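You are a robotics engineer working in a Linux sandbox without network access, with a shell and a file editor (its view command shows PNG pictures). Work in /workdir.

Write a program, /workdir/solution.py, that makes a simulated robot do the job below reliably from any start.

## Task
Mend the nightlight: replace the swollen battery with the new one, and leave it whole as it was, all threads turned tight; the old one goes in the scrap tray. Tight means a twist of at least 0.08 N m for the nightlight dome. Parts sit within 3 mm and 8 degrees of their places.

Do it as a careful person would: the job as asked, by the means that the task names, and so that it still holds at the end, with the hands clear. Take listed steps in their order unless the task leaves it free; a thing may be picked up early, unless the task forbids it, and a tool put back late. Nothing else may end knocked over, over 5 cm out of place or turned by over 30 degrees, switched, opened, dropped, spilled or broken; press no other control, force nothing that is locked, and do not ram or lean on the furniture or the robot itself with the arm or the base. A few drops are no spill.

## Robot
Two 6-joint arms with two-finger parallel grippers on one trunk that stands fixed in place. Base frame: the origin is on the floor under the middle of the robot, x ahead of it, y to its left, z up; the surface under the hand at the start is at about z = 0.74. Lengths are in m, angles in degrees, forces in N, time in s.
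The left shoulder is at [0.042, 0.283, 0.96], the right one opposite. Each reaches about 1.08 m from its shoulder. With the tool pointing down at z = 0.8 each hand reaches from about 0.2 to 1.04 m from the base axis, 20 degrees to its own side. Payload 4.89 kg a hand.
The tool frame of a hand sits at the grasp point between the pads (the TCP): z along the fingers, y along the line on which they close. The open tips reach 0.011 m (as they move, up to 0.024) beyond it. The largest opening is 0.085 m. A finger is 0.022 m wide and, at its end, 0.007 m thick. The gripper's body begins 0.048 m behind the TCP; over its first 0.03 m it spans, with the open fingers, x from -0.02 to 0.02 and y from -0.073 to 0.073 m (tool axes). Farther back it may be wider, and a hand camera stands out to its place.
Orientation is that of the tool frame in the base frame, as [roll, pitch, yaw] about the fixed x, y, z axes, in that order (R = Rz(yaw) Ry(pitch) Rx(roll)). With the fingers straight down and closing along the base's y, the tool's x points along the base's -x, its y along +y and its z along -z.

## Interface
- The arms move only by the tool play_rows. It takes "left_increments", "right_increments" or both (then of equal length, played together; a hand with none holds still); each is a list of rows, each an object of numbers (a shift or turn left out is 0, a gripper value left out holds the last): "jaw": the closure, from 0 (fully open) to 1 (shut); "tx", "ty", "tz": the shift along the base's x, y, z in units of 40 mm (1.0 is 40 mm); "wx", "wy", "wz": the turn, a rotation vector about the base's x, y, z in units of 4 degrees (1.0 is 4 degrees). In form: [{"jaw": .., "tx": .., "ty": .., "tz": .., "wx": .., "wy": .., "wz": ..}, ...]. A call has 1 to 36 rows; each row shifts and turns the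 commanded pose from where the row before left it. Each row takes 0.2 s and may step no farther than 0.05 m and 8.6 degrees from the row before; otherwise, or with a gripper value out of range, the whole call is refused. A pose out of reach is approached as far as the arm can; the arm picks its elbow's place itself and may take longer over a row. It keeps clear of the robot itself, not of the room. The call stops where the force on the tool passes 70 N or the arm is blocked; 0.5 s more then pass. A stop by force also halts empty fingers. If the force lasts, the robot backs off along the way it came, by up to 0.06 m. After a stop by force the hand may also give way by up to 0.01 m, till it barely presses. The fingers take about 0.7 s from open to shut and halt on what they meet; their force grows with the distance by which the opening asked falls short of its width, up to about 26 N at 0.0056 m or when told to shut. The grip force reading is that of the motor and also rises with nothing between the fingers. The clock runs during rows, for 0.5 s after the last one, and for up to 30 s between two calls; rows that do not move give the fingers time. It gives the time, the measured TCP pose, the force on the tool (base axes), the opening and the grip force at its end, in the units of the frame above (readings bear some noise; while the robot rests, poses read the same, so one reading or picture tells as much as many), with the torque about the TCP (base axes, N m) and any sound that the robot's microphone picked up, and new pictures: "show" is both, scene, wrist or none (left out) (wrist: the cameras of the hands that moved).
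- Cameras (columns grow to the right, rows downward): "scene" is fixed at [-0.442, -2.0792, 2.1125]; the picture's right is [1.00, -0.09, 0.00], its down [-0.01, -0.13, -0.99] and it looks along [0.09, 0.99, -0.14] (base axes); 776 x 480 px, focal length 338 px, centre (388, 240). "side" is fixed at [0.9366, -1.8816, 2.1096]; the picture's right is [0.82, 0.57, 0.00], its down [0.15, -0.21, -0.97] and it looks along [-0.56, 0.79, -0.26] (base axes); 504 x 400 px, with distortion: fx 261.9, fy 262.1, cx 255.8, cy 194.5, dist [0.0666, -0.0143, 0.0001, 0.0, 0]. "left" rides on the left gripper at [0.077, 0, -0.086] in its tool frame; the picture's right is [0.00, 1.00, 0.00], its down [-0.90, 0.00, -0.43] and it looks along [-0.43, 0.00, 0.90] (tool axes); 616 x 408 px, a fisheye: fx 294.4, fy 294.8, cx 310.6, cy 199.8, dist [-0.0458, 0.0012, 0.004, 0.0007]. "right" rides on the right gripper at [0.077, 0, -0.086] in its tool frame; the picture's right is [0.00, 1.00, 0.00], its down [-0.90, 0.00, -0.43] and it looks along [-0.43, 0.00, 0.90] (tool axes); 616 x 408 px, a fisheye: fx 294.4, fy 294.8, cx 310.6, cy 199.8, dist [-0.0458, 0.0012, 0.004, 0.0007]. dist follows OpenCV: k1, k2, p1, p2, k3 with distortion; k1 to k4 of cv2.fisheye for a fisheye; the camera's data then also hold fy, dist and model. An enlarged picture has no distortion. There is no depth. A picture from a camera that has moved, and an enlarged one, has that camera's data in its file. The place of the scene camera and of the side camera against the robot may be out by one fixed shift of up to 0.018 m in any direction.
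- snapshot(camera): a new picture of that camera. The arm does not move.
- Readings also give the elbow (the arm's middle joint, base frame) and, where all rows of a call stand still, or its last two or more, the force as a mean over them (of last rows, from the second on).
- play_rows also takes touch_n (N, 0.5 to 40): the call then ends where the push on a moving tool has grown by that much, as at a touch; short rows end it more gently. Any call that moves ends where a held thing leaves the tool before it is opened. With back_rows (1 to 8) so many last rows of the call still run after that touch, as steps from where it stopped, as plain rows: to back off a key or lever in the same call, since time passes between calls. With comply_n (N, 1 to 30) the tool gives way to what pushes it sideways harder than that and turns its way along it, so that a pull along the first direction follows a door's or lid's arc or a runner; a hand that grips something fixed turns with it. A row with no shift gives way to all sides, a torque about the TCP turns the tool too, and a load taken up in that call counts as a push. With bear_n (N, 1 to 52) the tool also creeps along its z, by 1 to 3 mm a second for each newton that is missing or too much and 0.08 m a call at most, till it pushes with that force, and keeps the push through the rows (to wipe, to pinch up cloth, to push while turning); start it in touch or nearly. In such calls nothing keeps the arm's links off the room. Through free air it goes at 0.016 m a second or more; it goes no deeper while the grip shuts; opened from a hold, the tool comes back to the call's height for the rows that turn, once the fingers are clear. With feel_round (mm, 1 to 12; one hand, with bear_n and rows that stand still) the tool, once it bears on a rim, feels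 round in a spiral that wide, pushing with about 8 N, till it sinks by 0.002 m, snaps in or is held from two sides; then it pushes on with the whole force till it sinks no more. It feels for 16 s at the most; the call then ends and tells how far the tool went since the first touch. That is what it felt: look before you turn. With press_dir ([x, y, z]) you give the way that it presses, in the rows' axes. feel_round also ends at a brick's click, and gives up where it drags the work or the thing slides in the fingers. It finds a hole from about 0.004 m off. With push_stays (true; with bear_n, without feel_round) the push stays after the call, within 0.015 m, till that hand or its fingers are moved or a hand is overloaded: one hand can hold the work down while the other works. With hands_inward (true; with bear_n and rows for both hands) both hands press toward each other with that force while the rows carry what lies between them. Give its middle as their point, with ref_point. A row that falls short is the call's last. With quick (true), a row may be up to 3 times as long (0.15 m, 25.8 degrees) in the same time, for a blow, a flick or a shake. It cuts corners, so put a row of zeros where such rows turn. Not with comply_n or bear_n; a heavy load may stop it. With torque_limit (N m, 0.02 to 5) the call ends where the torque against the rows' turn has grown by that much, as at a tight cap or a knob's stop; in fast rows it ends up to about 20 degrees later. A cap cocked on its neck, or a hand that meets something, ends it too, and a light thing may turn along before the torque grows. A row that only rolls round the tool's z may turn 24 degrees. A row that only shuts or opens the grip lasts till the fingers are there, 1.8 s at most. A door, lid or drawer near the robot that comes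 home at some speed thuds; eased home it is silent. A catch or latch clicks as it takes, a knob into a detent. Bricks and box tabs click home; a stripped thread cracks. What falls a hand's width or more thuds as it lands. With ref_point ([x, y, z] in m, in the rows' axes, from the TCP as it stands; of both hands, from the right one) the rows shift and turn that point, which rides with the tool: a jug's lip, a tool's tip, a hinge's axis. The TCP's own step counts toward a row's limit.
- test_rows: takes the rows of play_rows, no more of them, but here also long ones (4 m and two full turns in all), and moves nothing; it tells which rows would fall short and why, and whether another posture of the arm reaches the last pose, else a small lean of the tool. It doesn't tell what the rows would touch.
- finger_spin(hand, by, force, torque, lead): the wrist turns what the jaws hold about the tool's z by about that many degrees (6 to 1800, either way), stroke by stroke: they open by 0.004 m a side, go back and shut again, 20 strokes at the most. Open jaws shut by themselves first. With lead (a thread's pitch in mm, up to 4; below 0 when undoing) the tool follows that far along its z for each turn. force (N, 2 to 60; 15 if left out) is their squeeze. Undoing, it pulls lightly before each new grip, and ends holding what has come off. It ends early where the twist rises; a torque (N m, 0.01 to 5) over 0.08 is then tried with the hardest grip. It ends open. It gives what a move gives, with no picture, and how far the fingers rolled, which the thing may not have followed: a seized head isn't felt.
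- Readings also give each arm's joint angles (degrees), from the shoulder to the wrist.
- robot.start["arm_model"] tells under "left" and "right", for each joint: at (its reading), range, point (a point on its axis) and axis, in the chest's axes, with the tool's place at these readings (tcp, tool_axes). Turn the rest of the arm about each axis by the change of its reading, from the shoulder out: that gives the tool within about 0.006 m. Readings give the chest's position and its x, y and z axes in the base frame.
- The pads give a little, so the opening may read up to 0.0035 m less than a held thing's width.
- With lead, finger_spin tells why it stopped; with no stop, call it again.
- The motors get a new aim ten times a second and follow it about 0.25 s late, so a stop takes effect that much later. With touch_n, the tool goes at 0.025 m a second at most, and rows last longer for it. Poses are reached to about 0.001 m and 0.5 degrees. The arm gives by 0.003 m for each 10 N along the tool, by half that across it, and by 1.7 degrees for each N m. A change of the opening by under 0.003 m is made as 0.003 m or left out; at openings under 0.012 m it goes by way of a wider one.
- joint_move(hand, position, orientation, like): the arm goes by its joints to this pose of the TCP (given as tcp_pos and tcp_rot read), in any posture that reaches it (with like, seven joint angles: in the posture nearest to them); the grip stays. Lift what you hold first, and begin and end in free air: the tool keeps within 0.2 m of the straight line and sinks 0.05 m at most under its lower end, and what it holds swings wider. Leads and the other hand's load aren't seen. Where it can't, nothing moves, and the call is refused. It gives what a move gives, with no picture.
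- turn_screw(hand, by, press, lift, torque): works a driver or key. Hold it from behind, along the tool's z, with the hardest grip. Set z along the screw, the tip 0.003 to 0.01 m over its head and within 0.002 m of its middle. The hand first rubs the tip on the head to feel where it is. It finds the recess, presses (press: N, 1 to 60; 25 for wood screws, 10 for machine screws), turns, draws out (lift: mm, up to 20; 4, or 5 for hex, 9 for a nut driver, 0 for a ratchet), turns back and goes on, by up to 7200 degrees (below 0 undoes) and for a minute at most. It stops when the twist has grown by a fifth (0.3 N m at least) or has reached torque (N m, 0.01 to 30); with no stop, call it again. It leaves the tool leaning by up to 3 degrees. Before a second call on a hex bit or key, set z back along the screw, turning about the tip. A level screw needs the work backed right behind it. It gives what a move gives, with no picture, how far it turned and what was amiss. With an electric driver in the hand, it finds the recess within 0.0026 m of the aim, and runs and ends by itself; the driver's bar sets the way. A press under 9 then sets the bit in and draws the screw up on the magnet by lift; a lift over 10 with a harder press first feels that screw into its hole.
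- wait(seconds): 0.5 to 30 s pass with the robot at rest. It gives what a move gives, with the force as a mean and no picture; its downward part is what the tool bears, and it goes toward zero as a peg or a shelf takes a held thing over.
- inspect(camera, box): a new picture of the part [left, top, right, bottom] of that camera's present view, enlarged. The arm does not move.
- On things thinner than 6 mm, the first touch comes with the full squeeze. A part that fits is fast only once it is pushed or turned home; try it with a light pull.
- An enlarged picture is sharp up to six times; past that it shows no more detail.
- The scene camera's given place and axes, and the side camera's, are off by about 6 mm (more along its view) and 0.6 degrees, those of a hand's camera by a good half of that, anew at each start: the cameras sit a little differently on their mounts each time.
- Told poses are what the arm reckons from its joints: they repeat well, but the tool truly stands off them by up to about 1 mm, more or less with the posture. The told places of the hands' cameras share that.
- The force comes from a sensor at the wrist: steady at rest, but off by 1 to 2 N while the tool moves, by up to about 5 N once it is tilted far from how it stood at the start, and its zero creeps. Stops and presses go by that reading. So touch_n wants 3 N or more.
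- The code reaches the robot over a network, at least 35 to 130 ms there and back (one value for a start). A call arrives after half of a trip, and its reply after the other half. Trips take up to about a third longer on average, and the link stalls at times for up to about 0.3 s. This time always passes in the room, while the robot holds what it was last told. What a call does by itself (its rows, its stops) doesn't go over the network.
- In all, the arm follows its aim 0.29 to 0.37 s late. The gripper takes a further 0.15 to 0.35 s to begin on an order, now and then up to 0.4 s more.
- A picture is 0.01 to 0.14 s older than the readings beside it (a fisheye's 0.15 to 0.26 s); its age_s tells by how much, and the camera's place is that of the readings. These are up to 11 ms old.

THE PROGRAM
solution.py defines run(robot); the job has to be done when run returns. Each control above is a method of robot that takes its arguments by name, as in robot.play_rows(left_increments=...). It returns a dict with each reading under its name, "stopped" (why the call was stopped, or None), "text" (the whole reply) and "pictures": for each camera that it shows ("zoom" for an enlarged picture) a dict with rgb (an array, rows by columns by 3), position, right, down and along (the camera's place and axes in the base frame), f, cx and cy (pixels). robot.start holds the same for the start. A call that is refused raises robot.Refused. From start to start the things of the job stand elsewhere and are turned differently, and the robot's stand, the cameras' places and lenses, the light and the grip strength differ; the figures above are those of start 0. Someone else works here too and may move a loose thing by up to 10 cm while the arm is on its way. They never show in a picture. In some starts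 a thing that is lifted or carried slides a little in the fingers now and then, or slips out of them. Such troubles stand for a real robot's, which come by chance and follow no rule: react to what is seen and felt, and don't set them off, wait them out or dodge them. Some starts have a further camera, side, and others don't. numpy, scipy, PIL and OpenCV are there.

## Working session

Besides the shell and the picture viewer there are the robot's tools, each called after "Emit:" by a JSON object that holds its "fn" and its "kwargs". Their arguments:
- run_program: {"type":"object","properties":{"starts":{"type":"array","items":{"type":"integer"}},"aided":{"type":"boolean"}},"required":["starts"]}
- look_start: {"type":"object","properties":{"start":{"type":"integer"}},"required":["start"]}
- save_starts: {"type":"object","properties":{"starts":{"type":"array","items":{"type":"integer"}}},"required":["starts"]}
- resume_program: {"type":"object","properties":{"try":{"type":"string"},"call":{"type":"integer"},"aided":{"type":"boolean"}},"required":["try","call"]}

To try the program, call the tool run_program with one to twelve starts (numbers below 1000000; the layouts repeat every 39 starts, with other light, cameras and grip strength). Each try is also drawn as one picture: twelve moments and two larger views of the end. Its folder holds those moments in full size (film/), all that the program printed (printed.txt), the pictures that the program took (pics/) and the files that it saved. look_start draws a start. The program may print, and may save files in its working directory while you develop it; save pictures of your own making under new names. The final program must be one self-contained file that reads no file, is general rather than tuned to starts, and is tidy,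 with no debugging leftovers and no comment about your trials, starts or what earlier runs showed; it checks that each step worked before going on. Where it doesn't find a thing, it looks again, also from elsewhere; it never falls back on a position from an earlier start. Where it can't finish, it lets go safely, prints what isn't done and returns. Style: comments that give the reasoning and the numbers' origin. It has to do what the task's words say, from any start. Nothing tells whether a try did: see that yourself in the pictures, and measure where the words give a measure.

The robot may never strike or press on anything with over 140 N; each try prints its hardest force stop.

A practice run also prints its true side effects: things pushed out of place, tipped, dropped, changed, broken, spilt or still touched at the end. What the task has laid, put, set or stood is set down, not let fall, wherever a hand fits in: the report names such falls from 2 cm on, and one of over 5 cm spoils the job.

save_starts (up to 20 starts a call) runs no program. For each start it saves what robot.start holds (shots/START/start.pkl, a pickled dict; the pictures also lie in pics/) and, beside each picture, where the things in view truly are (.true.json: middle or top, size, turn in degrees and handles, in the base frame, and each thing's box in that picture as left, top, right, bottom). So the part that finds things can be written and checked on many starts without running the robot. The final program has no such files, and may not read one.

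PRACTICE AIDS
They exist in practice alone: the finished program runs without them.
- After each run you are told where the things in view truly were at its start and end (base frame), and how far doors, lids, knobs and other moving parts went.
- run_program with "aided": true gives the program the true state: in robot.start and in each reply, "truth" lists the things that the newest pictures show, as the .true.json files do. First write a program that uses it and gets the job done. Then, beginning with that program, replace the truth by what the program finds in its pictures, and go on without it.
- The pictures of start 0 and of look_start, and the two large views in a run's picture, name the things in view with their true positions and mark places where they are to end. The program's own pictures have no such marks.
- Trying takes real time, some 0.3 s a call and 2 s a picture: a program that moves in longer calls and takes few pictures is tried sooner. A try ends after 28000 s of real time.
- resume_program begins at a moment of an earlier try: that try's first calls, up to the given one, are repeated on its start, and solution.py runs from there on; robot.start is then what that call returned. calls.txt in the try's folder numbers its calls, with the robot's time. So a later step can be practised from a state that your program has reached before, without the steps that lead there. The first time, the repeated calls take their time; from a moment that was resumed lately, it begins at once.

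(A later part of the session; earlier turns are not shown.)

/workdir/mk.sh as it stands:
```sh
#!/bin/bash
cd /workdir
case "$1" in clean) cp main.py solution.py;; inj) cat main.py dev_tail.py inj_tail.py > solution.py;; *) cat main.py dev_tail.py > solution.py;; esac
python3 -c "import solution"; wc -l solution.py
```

```bash
cd /workdir; sed -n '/^# fit:/,/^# ---.*seeing/p' main.py; sed -n '/^class Job/,/# --- getting about/p' main.py; sed -n '/def unscrew/,/def set_down/p' main.py; sed -n '/def stand_up/,/# --- the steps/p' main.py; grep -n -i -E "trial|start [0-9]|run [0-9]|truth|debug|open\(|earlier" main.py
```

```text
# fit:    the share of the outline that must lie on edges; it lies between what the thing itself and what
#         its surroundings give.
# doubt:  by how many mm and degrees height and lean may come out wrong in a close-up.
# span:   its yaw is sought this far either way; for the lamp, the half turn in which a hand gets at the block.
# period: it looks the same again after this turn.
# radius and top bound it.
Thing = namedtuple('Thing', 'name shape fit doubt span period radius top')
LAMP = Thing('nightlight', dome_shape(0.042) + BLOCK_SHAPE, 0.4, 5, 90, 360, 0.055, 0.161)
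BASE = Thing('lamp base', BASE_SHAPE, 0.4, 5, 90, 360, 0.055, 0.085)
TRAY = Thing('scrap tray', TRAY_SHAPE, 0.4, 5, 90, 180, 0.08, 0.013)

# width:  what the shut fingers read on it; opening leaves them 11 mm or more a side.
# grip:   the TCP's height over its underside, so that the tips end 2 to 4 mm above what lies under them.
# turns:  the hand's yaws against its own that give this grip, the usual one first.
# seat:   the height of its underside in the lamp.
# lean:   how far it lies from upright; the hand tilts along with it.
Part = namedtuple('Part', Thing._fields + ('width', 'opening', 'grip', 'turns', 'seat', 'lean'), defaults=[0])
ROUND = sorted(range(-90, 181, 30), key=abs)    # as far as the right wrist winds over the lamp
DOME = Part('dome', dome_shape(0), 0.32, 2.5, 0, 360, 0.055, 0.119, 0.032, 0.060, 0.1235, ROUND, 0.042)
LENS = Part('lens', LENS_SHAPE, 0.4, 30, 15, 30, 0.028, 0.032, 0.054, 0.078, 0.0212, ROUND, 0.095)
BOARD = Part('light board', BOARD_SHAPE, 0.5, 2, 90, 180, 0.044, 0.028, 0.024, 0.048, 0.028, ROUND, 0.076)
OLD = Part('swollen battery', OLD_SHAPE, 0.5, 8, 180, 360, 0.03, 0.018, 0.034, 0.056, 0.0275, (90, -90), 0.053)
NEW = Part('new battery', NEW_SHAPE, 0.62, 2, 180, 360, 0.03, 0.018, 0.034, 0.056, 0.0275, (-90, 90), 0.053)


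def askew(part, shape, lean, along, height, **changes):
    """A part that leans toward -x.  It is gripped `along` its axis, at that height over the table."""
    axes = Rotation.from_euler('y', -lean, degrees=True).as_matrix()
    shape = [Patch((patch.points - along * UP) @ axes.T + height * UP, patch.hue, patch.count) for patch in shape]
    return part._replace(shape=shape, lean=lean, grip=height, span=180, period=360, turns=(0,))._replace(**changes)


def label_down(width, height):
    """The old battery where its label doesn't show: a grey body and a red end."""
    body = rounded(box(both(width / 2 - 0.0054), (-0.012, 0.0195), (0.005, height - 0.005)), 0.005)
    end = box(both(width / 2 - 0.0005), (-0.0235, -0.0157), (0.001, height - 0.0004))
    return OLD._replace(shape=[Patch(body, (-1, 0, 0.6), 100), Patch(end, RED, 60)], top=height, width=width,
                        opening=width + 0.022, grip=height + 0.0095)


# Other ways in which a part can come to rest if it slips over the lamp's edge: the dome hooked on the
# lens, the lens upside down, the board propped against the lamp, the battery on its back or its side.
MOTOR = Patch(lathe((0.012, 0.004), (0.012, 0.018)), (1, -1, 0.3), 50)
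FALLEN = {
    DOME.name: [askew(DOME, DOME.shape, 25, DOME.grip, 0.175, top=0.2)],
    LENS.name: [askew(LENS, LENS.shape[:1], 180, 0.006, 0.026, span=0, turns=ROUND)],
    BOARD.name: [askew(BOARD, [BOARD.shape[0], MOTOR], 33, 0.028, 0.047, top=0.06)],
    OLD.name: [label_down(0.034, 0.018), label_down(0.018, 0.034)]}
# The steepest tilts at the table, with the camera under the hand and on top of it.
TILT_RANGE = (45, -80)

TRAY_FLOOR = 0.004      # of both trays, over the table
PITCH = 0.004           # the dome's thread is one turn long, so a loose dome stands this much higher
SPIN = 720              # twice the thread, which leaves room for strokes that slip
TIGHT = 0.2             # N m: 2.5 times what the task asks, and under a third of what the thread bears
SNAP_FORCE = 25         # battery and board click home at 16 to 19 N
# For pressing a part home from above: the fingers' opening, and the TCP's height over its underside when
# the tips (24 mm ahead of it) meet the battery's top, or the board on either side of its motor.
PRESS = {NEW.name: (0.0, 0.043), BOARD.name: (0.030, 0.027)}


# -------------------------------------------------------------------------------------------- seeing
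class Job:
    def __init__(self, robot):
        self.left, self.right = Hand(robot, 'left'), Hand(robot, 'right')
        self.base = self.home = self.work = self.tray = None    # poses of the lamp and the scrap tray
        self.places = {}        # where each part was last seen or left, by name
        self.spots = {}         # where the parts are parked
        self.holding = False    # whether the left hand has the block

    # --- finding

    def seat_of(self, part):
        return self.base.raised(part.seat)

    def on_lamp(self, pose):
        return apart(pose.at, self.base.at) < BASE.radius and pose.at[2] > TABLE + 0.03

    def sight(self, hand, thing, guess, reach=0.03, span=180):
        """One enlarged picture of the place where a thing should be.  Its pose, or None."""
        view = hand.look(guess.place([0, 0, thing.top / 2]), np.hypot(thing.radius, thing.top / 3) + 0.025)
        pose, fit, _ = locate(view, thing, guess, reach, min(span, thing.span))
        return pose if fit >= thing.fit else None

    def close_up(self, hand, thing, guess, viewpoint):
        """A thing's pose as seen from the hand pose that `viewpoint` gives for it, or None."""
        for _ in range(3):
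            with suppress(OutOfReach):      # the guess may be wrong, and that shows from nearly there too
                self.travel(hand, *viewpoint(guess))
            pose = self.sight(hand, thing, guess)
            if not pose or (apart(pose.at, guess.at) < 0.012 and abs(wrap(pose.yaw - guess.yaw)) < 20):
                return pose
            guess = pose    # it stands elsewhere: look again from over there
        return None

    def search(self, hand, things, near):
        """Leads (thing, pose) to what is lost, as seen from high above: from three sides, then farther out
        toward the hand's own side.  The tilt swings the fingers, and what they hold, out of the view."""
        axis, thing = SWING_AXIS[hand.name], things[0]
        for back, aside, z, yaw, tilt in ((0.02, 0, 1.0, 0, 12), (0.02, 0.05, 1.0, -60, 12),
                                          (0.15, 0, 1.08, 0, 20), (0.08, 0.3, 1.08, 0, 12)):
            middle = near.at[:2] + [0, hand.side * aside]
            way = middle - [back, 0] - axis
            way *= min(1, 0.8 / np.linalg.norm(way))    # the arm's reach at this height
            self.travel(hand, [*(axis + way), z], hand.side * yaw, tilt)
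            view, leads = hand.look(), []
            if thing is not NEW and not self.on_lamp(self.places[NEW.name]):
                view.hide(self.places[NEW.name].at, 0.04)   # from afar it would pass for the old one, or the lens
            # 0.24 takes in the 0.1 by which someone may move a thing, and most of what a part rolls.
            areas = [(each, Pose([*middle, TABLE], yaw=near.yaw), 0.24) for each in things]
            if isinstance(thing, Part):
                areas.append((thing, self.seat_of(thing), 0.03))
            for each, area, reach in areas:
                pose, fit, level_fit = locate(view, each, area, reach, each.span)
                if fit >= each.fit:     # height and lean don't show from so far
                    leads.append((fit + level_fit, each, Pose([*pose.at[:2], area.at[2]], yaw=pose.yaw)))
            yield from (lead[1:] for lead in sorted(leads, key=lambda lead: -lead[0]))

    def find(self, hand, thing, guess, viewpoint):
        """A close-up of a thing where it should be, or else wherever a search leads."""
        for _, lead in chain([(thing, guess)], self.search(hand, [thing], guess)):
            pose = self.close_up(hand, thing, lead, viewpoint)
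            if pose:
                return pose
        raise GiveUp(f'the {thing.name} is not to be found')

    # --- getting about
    def unscrew(self, hand, pose):
        """Undo the gripped dome until a light pull lifts it."""
        yaw, loose = hand.yaw, self.seat_of(DOME).at[2] + PITCH + DOME.grip
        free = pose.at[2] > self.seat_of(DOME).at[2] + 0.75 * PITCH
        for _ in range(4):
            if not free and 'still held' not in hand.spin(-SPIN):
                hand.set_gap(DOME.opening)
                hand.feel_to_height(loose)
                if not hand.shut_on(DOME.width):
                    break
            hand.take(DOME, hand.yaw, DOME.grip)
            # The thread's start lets go only under a steady pull.  By the arm's give, 2.5 mm make 8 N at most.
            hand.move(hand.aim.at + 0.0025 * UP, hand.yaw, hand.tilt, 0.001, [{}] * 5)
            if hand.feel_to_height(loose + 0.025, force=8, step=0.003):
                hand.go(yaw=yaw)
                return
            hand.part, free = None, False
        raise GiveUp('the dome does not come off')

    def set_down(self, hand, target):
    def stand_up(self, hand):
        """Turn the held part upright and set it on the board's spot, which is free whenever another round
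        part is under way.  The lens gets only two thirds of its half turn, and tips over the rest."""
        part, spot = hand.part, self.spots[BOARD.name]
        high = max(hand.aim.at[2] + 0.08, TABLE + 0.2)
        hand.go_to_height(high)
        hand.go(tilt=0)
        self.travel(hand, [*spot.at[:2], high], 180)    # so that the wrist goes down in front of the table
        hand.go(tilt=max(min(part.lean, TILT_RANGE[0]) - part.lean, TILT_RANGE[1]))
        if hand.feel_to_height(TABLE + 0.015):
            raise GiveUp(f'there is nothing under the {part.name}')
        hand.release(part.opening)
        self.places[part.name] = spot
        hand.go(hand.aim.at - 0.07 * hand.aim.axes[:, 2])
        hand.go_to_height(high)
        hand.go(tilt=0)

    def recover(self, hand, part, near):
        """Find out where and how a lost part lies.  One that is not upright is picked up."""
        hand.set_gap(FULL_GAP)
        for lying, lead in self.search(hand, [part, *FALLEN.get(part.name, ())], near):
            self.places[part.name] = lead
            with suppress(Lost):    # the lead was false, or the part has moved on
                if lying is part:
                    self.find_part(hand, part)
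                else:
                    self.take(hand, lying)
                if lying.lean:
                    self.stand_up(hand)
                return
        raise GiveUp(f'the {part.name} is not to be found')

    def with_retries(self, hand, part, attempt):
        """Repeat `attempt` until it tells of success, seeking the part anew whenever it is lost."""
        for _ in range(8):
            try:
                if attempt():
                    return
            except Lost as lost:
                self.recover(hand, part, lost.near)
        raise GiveUp(f'the {part.name} would not stay in the fingers or in its place')

    # --- the steps
```

```bash
cd /workdir; ./mk.sh clean; cmp main.py solution.py && md5sum solution.py
```

```text
1190 solution.py
01f8aa79118fc0b7aa7085a0600a2325  solution.py
```

Emit:
{"fn": "run_program", "kwargs": {"starts": [1031,1032,1033,1034,1035,1036,1037,1038,1039,1040,1041,1042]}}

```text
start 1031: the program ran to its end; ended at 521 s after 273 calls; force stops 0; side effects: none; picture: runs/036_start1031/film.png
truly, at the start (base frame, m): nightlight base middle [0.875, -0.111, 0.782], turned -110.0 degrees; prism lens middle [0.885, -0.115, 0.851], turned -110.0 degrees; new battery middle [0.827, 0.235, 0.753], turned -108.0 degrees; light board middle [0.885, -0.115, 0.83], turned -110.0 degrees; nightlight dome middle [0.885, -0.115, 0.842], turned -110.0 degrees; lamp scrap top [0.893, -0.396, 0.744], turned -71.0 degrees; spares tray middle [0.827, 0.235, 0.746], turned -108.0 degrees
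truly, at the end (base frame, m): nightlight base middle [0.87, -0.11, 0.782], turned -108.0 degrees; prism lens middle [0.88, -0.113, 0.851], turned -108.0 degrees; new battery middle [0.881, -0.113, 0.802], turned -108.0 degrees; light board middle [0.881, -0.113, 0.83], turned -108.0 degrees; nightlight dome middle [0.881, -0.113, 0.842], turned -104.0 degrees; swollen battery middle [0.893, -0.396, 0.753], turned -99.0 degrees; lamp scrap top [0.893, -0.396, 0.744], turned -71.0 degrees; scrap tray middle [0.893, -0.396, 0.746], turned -71.0 degrees; spares tray middle [0.827, 0.235, 0.746], turned -108.0 degrees
The nightlight is mended.

start 1032: the program ran to its end; ended at 480 s after 270 calls; force stops 0; side effects: none; picture: runs/036_start1032/film.png
truly, at the start (base frame, m): nightlight base middle [0.774, 0.082, 0.782], turned -150.0 degrees; prism lens middle [0.78, 0.073, 0.851], turned -150.0 degrees; new battery middle [0.769, 0.261, 0.753], turned -67.0 degrees; light board middle [0.78, 0.073, 0.83], turned -150.0 degrees; nightlight dome middle [0.78, 0.073, 0.842], turned -150.0 degrees; lamp scrap top [0.814, -0.321, 0.744], turned -78.0 degrees
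truly, at the end (base frame, m): nightlight base middle [0.774, 0.082, 0.782], turned -149.0 degrees; prism lens middle [0.78, 0.073, 0.851], turned -149.0 degrees; new battery middle [0.78, 0.073, 0.802], turned -149.0 degrees; light board middle [0.78, 0.073, 0.83], turned -149.0 degrees; nightlight dome middle [0.78, 0.073, 0.842], turned 41.0 degrees; swollen battery middle [0.815, -0.321, 0.753], turned -100.0 degrees; lamp scrap top [0.814, -0.321, 0.744], turned -78.0 degrees; scrap tray middle [0.814, -0.321, 0.746], turned -78.0 degrees; spares tray middle [0.769, 0.261, 0.746], turned -67.0 degrees
The nightlight is mended.

start 1033: the program ran to its end; ended at 505 s after 256 calls; force stops 0; side effects: none; picture: runs/036_start1033/film.png
truly, at the start (base frame, m): nightlight base middle [0.877, -0.057, 0.782], turned -136.0 degrees; prism lens middle [0.885, -0.065, 0.851], turned -136.0 degrees; new battery middle [0.878, 0.268, 0.753], turned -53.0 degrees; light board middle [0.885, -0.065, 0.83], turned -136.0 degrees; nightlight dome middle [0.885, -0.065, 0.842], turned -136.0 degrees; lamp scrap top [0.863, -0.358, 0.744], turned -91.0 degrees; scrap tray middle [0.863, -0.358, 0.746], turned -91.0 degrees; spares tray middle [0.878, 0.268, 0.746], turned -53.0 degrees
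truly, at the end (base frame, m): nightlight base middle [0.878, -0.06, 0.782], turned -136.0 degrees; prism lens middle [0.885, -0.068, 0.851], turned -136.0 degrees; new battery middle [0.885, -0.067, 0.802], turned -136.0 degrees; light board middle [0.885, -0.067, 0.83], turned -136.0 degrees; nightlight dome middle [0.885, -0.067, 0.842], turned -135.0 degrees; swollen battery middle [0.863, -0.359, 0.753], turned -100.0 degrees; lamp scrap top [0.863, -0.358, 0.744], turned -91.0 degrees; scrap tray middle [0.863, -0.358, 0.746], turned -91.0 degrees; spares tray middle [0.878, 0.268, 0.746], turned -53.0 degrees
The nightlight is mended.

start 1034: the program ran to its end; ended at 543 s after 291 calls; force stops 0; side effects: none; picture: runs/036_start1034/film.png
truly, at the start (base frame, m): nightlight base middle [0.795, 0.081, 0.782], turned -112.0 degrees; prism lens middle [0.805, 0.077, 0.851], turned -112.0 degrees; new battery middle [0.732, 0.281, 0.753], turned -93.0 degrees; light board middle [0.805, 0.077, 0.83], turned -112.0 degrees; nightlight dome middle [0.805, 0.077, 0.842], turned -112.0 degrees; lamp scrap top [0.803, -0.324, 0.744], turned -98.0 degrees; spares tray middle [0.732, 0.281, 0.746], turned -93.0 degrees; scrap tray middle [0.803, -0.324, 0.746], turned -98.0 degrees; nightlight leaflet middle [1.043, 0.167, 0.873], turned -91.0 degrees
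truly, at the end (base frame, m): nightlight base middle [0.795, 0.081, 0.782], turned -113.0 degrees; prism lens middle [0.804, 0.076, 0.851], turned -112.0 degrees; new battery middle [0.805, 0.076, 0.802], turned -113.0 degrees; light board middle [0.805, 0.076, 0.83], turned -113.0 degrees; nightlight dome middle [0.805, 0.076, 0.842], turned 79.0 degrees; swollen battery middle [0.804, -0.325, 0.753], turned -102.0 degrees; lamp scrap top [0.803, -0.324, 0.744], turned -98.0 degrees; spares tray middle [0.732, 0.281, 0.746], turned -93.0 degrees; scrap tray middle [0.803, -0.324, 0.746], turned -98.0 degrees
The nightlight is mended.

start 1035: the program ran to its end; ended at 513 s after 259 calls; force stops 0; side effects: none; picture: runs/036_start1035/film.png
truly, at the start (base frame, m): nightlight base middle [0.894, 0.142, 0.782], turned -90.0 degrees; prism lens middle [0.905, 0.142, 0.851], turned -90.0 degrees; new battery middle [0.838, 0.31, 0.753], turned -88.0 degrees; light board middle [0.905, 0.142, 0.83], turned -90.0 degrees; nightlight dome middle [0.905, 0.142, 0.842], turned -90.0 degrees; lamp scrap top [0.912, -0.314, 0.744], turned -89.0 degrees; scrap tray middle [0.912, -0.314, 0.746], turned -89.0 degrees; spares tray middle [0.838, 0.31, 0.746], turned -88.0 degrees
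truly, at the end (base frame, m): nightlight base middle [0.894, 0.141, 0.782], turned -90.0 degrees; prism lens middle [0.905, 0.141, 0.851], turned -90.0 degrees; new battery middle [0.905, 0.141, 0.802], turned -90.0 degrees; light board middle [0.905, 0.141, 0.83], turned -90.0 degrees; nightlight dome middle [0.905, 0.141, 0.842], turned -87.0 degrees; swollen battery middle [0.911, -0.315, 0.753], turned -100.0 degrees; lamp scrap top [0.912, -0.314, 0.744], turned -89.0 degrees; spares tray middle [0.838, 0.31, 0.746], turned -88.0 degrees; scrap tray middle [0.912, -0.314, 0.746], turned -89.0 degrees
The nightlight is mended.

start 1036: the program ran to its end; ended at 496 s after 254 calls; force stops 0; side effects: none; picture: runs/036_start1036/film.png
truly, at the start (base frame, m): nightlight base middle [0.767, 0.214, 0.782], turned -85.0 degrees; prism lens middle [0.778, 0.215, 0.851], turned -85.0 degrees; new battery middle [0.782, 0.378, 0.753], turned -61.0 degrees; light board middle [0.778, 0.215, 0.83], turned -85.0 degrees; nightlight dome middle [0.778, 0.215, 0.842], turned -85.0 degrees; lamp scrap top [0.811, -0.249, 0.744], turned -102.0 degrees; spares tray middle [0.782, 0.378, 0.746], turned -61.0 degrees
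truly, at the end (base frame, m): nightlight base middle [0.766, 0.211, 0.782], turned -85.0 degrees; prism lens middle [0.777, 0.212, 0.851], turned -84.0 degrees; new battery middle [0.777, 0.212, 0.802], turned -85.0 degrees; light board middle [0.777, 0.212, 0.83], turned -84.0 degrees; nightlight dome middle [0.777, 0.212, 0.842], turned -84.0 degrees; swollen battery middle [0.812, -0.249, 0.753], turned -100.0 degrees; lamp scrap top [0.811, -0.249, 0.744], turned -102.0 degrees; spares tray middle [0.782, 0.378, 0.746], turned -61.0 degrees; scrap tray middle [0.811, -0.249, 0.746], turned -102.0 degrees
The nightlight is mended.

start 1037: the program ran to its end; ended at 498 s after 254 calls; force stops 0; side effects: none; picture: runs/036_start1037/film.png
truly, at the start (base frame, m): nightlight base middle [0.819, 0.081, 0.782], turned -113.0 degrees; prism lens middle [0.829, 0.077, 0.851], turned -113.0 degrees; new battery middle [0.806, 0.273, 0.753], turned -91.0 degrees; light board middle [0.829, 0.077, 0.83], turned -113.0 degrees; nightlight dome middle [0.829, 0.077, 0.842], turned -113.0 degrees; lamp scrap top [0.793, -0.325, 0.744], turned -78.0 degrees; scrap tray middle [0.793, -0.325, 0.746], turned -78.0 degrees; spares tray middle [0.806, 0.273, 0.746], turned -91.0 degrees
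truly, at the end (base frame, m): nightlight base middle [0.819, 0.08, 0.782], turned -113.0 degrees; prism lens middle [0.828, 0.076, 0.851], turned -113.0 degrees; new battery middle [0.829, 0.076, 0.802], turned -113.0 degrees; light board middle [0.829, 0.076, 0.83], turned -113.0 degrees; nightlight dome middle [0.829, 0.076, 0.842], turned -112.0 degrees; swollen battery middle [0.793, -0.327, 0.753], turned -100.0 degrees; lamp scrap top [0.793, -0.325, 0.744], turned -78.0 degrees; scrap tray middle [0.793, -0.325, 0.746], turned -78.0 degrees; spares tray middle [0.806, 0.273, 0.746], turned -91.0 degrees
The nightlight is mended.

start 1038: the program ran to its end; ended at 490 s after 254 calls; force stops 0; side effects: none; picture: runs/036_start1038/film.png
truly, at the start (base frame, m): nightlight base middle [0.715, -0.046, 0.782], turned -93.0 degrees; prism lens middle [0.725, -0.046, 0.851], turned -93.0 degrees; new battery middle [0.796, 0.274, 0.753], turned -93.0 degrees; light board middle [0.725, -0.046, 0.83], turned -93.0 degrees; nightlight dome middle [0.725, -0.046, 0.842], turned -93.0 degrees; lamp scrap top [0.798, -0.339, 0.744], turned -89.0 degrees; spares tray middle [0.796, 0.274, 0.746], turned -93.0 degrees; scrap tray middle [0.798, -0.339, 0.746], turned -89.0 degrees
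truly, at the end (base frame, m): nightlight base middle [0.715, -0.045, 0.782], turned -93.0 degrees; prism lens middle [0.725, -0.045, 0.851], turned -92.0 degrees; new battery middle [0.726, -0.045, 0.802], turned -93.0 degrees; light board middle [0.726, -0.045, 0.83], turned -93.0 degrees; nightlight dome middle [0.726, -0.045, 0.842], turned -102.0 degrees; swollen battery middle [0.798, -0.34, 0.753], turned -100.0 degrees; lamp scrap top [0.798, -0.339, 0.744], turned -89.0 degrees; scrap tray middle [0.798, -0.339, 0.746], turned -89.0 degrees; spares tray middle [0.796, 0.274, 0.746], turned -93.0 degrees
truly, parts that move: mailer front wall turns from 90 (shut) to 0 (open) degrees: 0 at the start, 0 to 0 on the way, 0 at the end
The nightlight is mended.

start 1039: the program ran to its end; ended at 498 s after 256 calls; force stops 0; side effects: none; picture: runs/036_start1039/film.png
truly, at the start (base frame, m): nightlight base middle [0.807, 0.158, 0.782], turned -50.0 degrees; prism lens middle [0.815, 0.165, 0.851], turned -50.0 degrees; new battery middle [0.752, 0.401, 0.753], turned -91.0 degrees; light board middle [0.815, 0.165, 0.83], turned -50.0 degrees; nightlight dome middle [0.815, 0.165, 0.842], turned -50.0 degrees; lamp scrap top [0.793, -0.229, 0.744], turned -71.0 degrees; spares tray middle [0.752, 0.401, 0.746], turned -91.0 degrees; scrap tray middle [0.793, -0.229, 0.746], turned -71.0 degrees
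truly, at the end (base frame, m): nightlight base middle [0.806, 0.159, 0.782], turned -50.0 degrees; prism lens middle [0.814, 0.166, 0.851], turned -50.0 degrees; new battery middle [0.814, 0.166, 0.802], turned -50.0 degrees; light board middle [0.814, 0.166, 0.83], turned -50.0 degrees; nightlight dome middle [0.814, 0.166, 0.842], turned -49.0 degrees; swollen battery middle [0.794, -0.229, 0.753], turned -100.0 degrees; lamp scrap top [0.793, -0.229, 0.744], turned -71.0 degrees; spares tray middle [0.752, 0.401, 0.746], turned -91.0 degrees; scrap tray middle [0.793, -0.229, 0.746], turned -71.0 degrees
The nightlight is mended.

start 1040: the program ran to its end; ended at 558 s after 308 calls; force stops 0; side effects: none; picture: runs/036_start1040/film.png
truly, at the start (base frame, m): nightlight base middle [0.843, 0.128, 0.782], turned -102.0 degrees; prism lens middle [0.854, 0.125, 0.851], turned -102.0 degrees; new battery middle [0.816, 0.295, 0.753], turned -105.0 degrees; light board middle [0.854, 0.125, 0.83], turned -102.0 degrees; nightlight dome middle [0.854, 0.125, 0.842], turned -102.0 degrees; lamp scrap top [0.79, -0.359, 0.744], turned -89.0 degrees; scrap tray middle [0.79, -0.359, 0.746], turned -89.0 degrees; spares tray middle [0.816, 0.295, 0.746], turned -105.0 degrees
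truly, at the end (base frame, m): nightlight base middle [0.842, 0.127, 0.782], turned -102.0 degrees; prism lens middle [0.853, 0.125, 0.851], turned -101.0 degrees; new battery middle [0.853, 0.125, 0.802], turned -102.0 degrees; light board middle [0.853, 0.125, 0.83], turned -102.0 degrees; nightlight dome middle [0.853, 0.125, 0.842], turned 76.0 degrees; swollen battery middle [0.79, -0.36, 0.753], turned -100.0 degrees; lamp scrap top [0.79, -0.359, 0.744], turned -89.0 degrees; scrap tray middle [0.79, -0.359, 0.746], turned -89.0 degrees; spares tray middle [0.815, 0.295, 0.746], turned -105.0 degrees
The nightlight is mended.

start 1041: the program ran to its end; ended at 494 s after 257 calls; force stops 0; side effects: none; picture: runs/036_start1041/film.png
truly, at the start (base frame, m): nightlight base middle [0.702, 0.198, 0.782], turned -106.0 degrees; prism lens middle [0.713, 0.195, 0.851], turned -106.0 degrees; new battery middle [0.798, 0.399, 0.753], turned -115.0 degrees; light board middle [0.713, 0.195, 0.83], turned -106.0 degrees; nightlight dome middle [0.713, 0.195, 0.842], turned -106.0 degrees; lamp scrap top [0.798, -0.222, 0.744], turned -64.0 degrees; spares tray middle [0.798, 0.399, 0.746], turned -115.0 degrees; scrap tray middle [0.798, -0.222, 0.746], turned -64.0 degrees
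truly, at the end (base frame, m): nightlight base middle [0.702, 0.196, 0.782], turned -106.0 degrees; prism lens middle [0.712, 0.193, 0.851], turned -106.0 degrees; new battery middle [0.713, 0.193, 0.802], turned -106.0 degrees; light board middle [0.713, 0.193, 0.83], turned -106.0 degrees; nightlight dome middle [0.713, 0.193, 0.842], turned 85.0 degrees; swollen battery middle [0.798, -0.222, 0.753], turned -100.0 degrees; lamp scrap top [0.798, -0.222, 0.744], turned -64.0 degrees; spares tray middle [0.798, 0.399, 0.746], turned -115.0 degrees; scrap tray middle [0.798, -0.222, 0.746], turned -64.0 degrees
The nightlight is mended.

start 1042: the program ran to its end; ended at 487 s after 258 calls; force stops 0; side effects: none; picture: runs/036_start1042/film.png
truly, at the start (base frame, m): nightlight base middle [0.828, -0.079, 0.782], turned -90.0 degrees; prism lens middle [0.839, -0.079, 0.851], turned -90.0 degrees; new battery middle [0.777, 0.295, 0.753], turned -59.0 degrees; light board middle [0.839, -0.079, 0.83], turned -90.0 degrees; nightlight dome middle [0.839, -0.079, 0.842], turned -90.0 degrees; lamp scrap top [0.797, -0.332, 0.744], turned -116.0 degrees; scrap tray middle [0.797, -0.332, 0.746], turned -116.0 degrees; spares tray middle [0.777, 0.295, 0.746], turned -59.0 degrees
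truly, at the end (base frame, m): nightlight base middle [0.828, -0.079, 0.782], turned -90.0 degrees; prism lens middle [0.839, -0.08, 0.851], turned -89.0 degrees; new battery middle [0.839, -0.079, 0.802], turned -90.0 degrees; light board middle [0.839, -0.079, 0.83], turned -90.0 degrees; nightlight dome middle [0.839, -0.079, 0.842], turned 81.0 degrees; swollen battery middle [0.796, -0.332, 0.753], turned -100.0 degrees; lamp scrap top [0.797, -0.332, 0.744], turned -116.0 degrees; scrap tray middle [0.797, -0.332, 0.746], turned -116.0 degrees; spares tray middle [0.777, 0.295, 0.746], turned -59.0 degrees
The nightlight is mended.
```

View /workdir/runs/036_start1040/film.png

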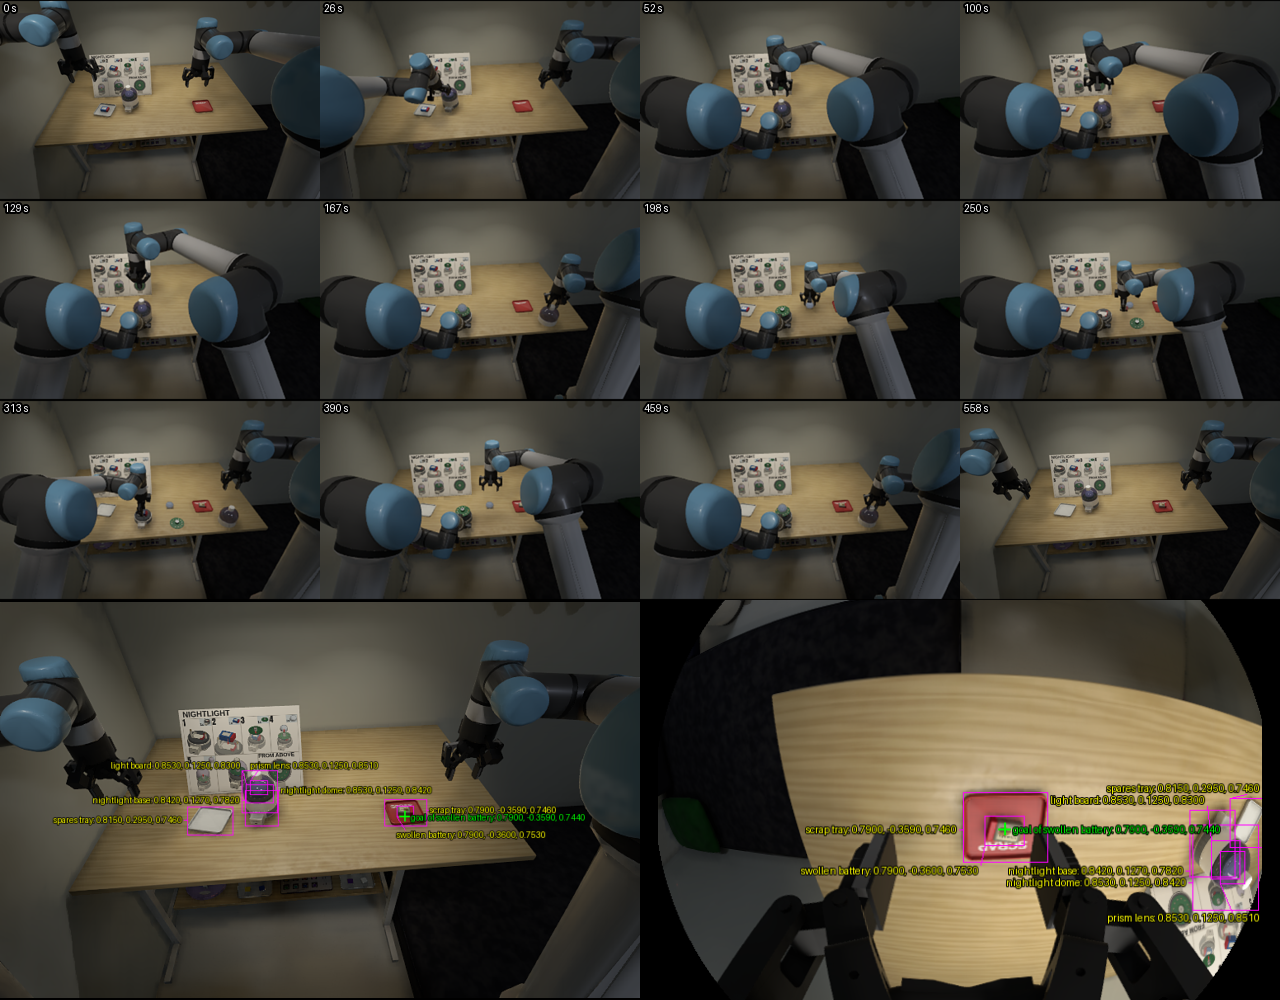

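```bash
cd /workdir; ls runs/036_start1040 runs/036_start1040/pics | head -20; head -3 runs/036_start1040/calls.txt; cat > ev2.py <<'E'
import glob,sys
for d in sorted(sum((glob.glob(f'runs/{p}_*') for p in sys.argv[1].split(',')),[])):
    C=[l.split() for l in open(d+'/calls.txt') if l[0].isdigit()]
    n=[c[-1] for c in C]
    ev=[]
    for k,x in enumerate(n):
        if x=='snapshot' and k>12:
            ev.append(f"{C[k][0]}@{float(C[k][1]):.0f}s:"+''.join({'play_rows':'.','inspect':'I','finger_spin':'F','snapshot':'S'}[y] for y in n[max(0,k-9):k]))
    print(d[5:],len(n),'spins',n.count('finger_spin'),ev)
E
python3 ev2.py 035,036
```

```text
runs/036_start1040:
calls.txt
film
film.png
pics
printed.txt
solution.py

runs/036_start1040/pics:
000_left.json
000_left.png
000_right.json
000_right.png
000_scene.json
000_scene.png
000_side.json
000_side.png
003_zoom.json
003_zoom.png
007_zoom.json
1 1.7 s play_rows
2 3.8 s play_rows
3 3.9 s inspect
035_start200 258 spins 2 []
035_start201 272 spins 2 ['222@396s:..I...I..']
035_start202 293 spins 2 ['39@120s:.F.......', '79@190s:.........']
035_start203 273 spins 2 ['192@344s:..I...I..']
035_start204 269 spins 2 ['220@383s:..I...I..']
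035_start205 258 spins 2 []
035_start206 256 spins 2 []
035_start207 287 spins 2 ['37@113s:.I.F.....', '237@406s:..I...I..']
035_start208 257 spins 2 []
035_start209 256 spins 2 []
035_start210 258 spins 2 []
035_start211 256 spins 2 []
036_start1031 273 spins 2 ['92@210s:I..I.....']
036_start1032 270 spins 2 ['162@289s:..I...I..']
036_start1033 256 spins 2 []
036_start1034 291 spins 2 ['93@201s:I..I.....']
036_start1035 259 spins 2 []
036_start1036 254 spins 2 []
036_start1037 254 spins 2 []
036_start1038 254 spins 2 []
036_start1039 256 spins 2 []
036_start1040 308 spins 2 ['39@102s:.F.......', '58@133s:I........', '228@396s:..I...I..']
036_start1041 257 spins 2 []
036_start1042 258 spins 2 []
```

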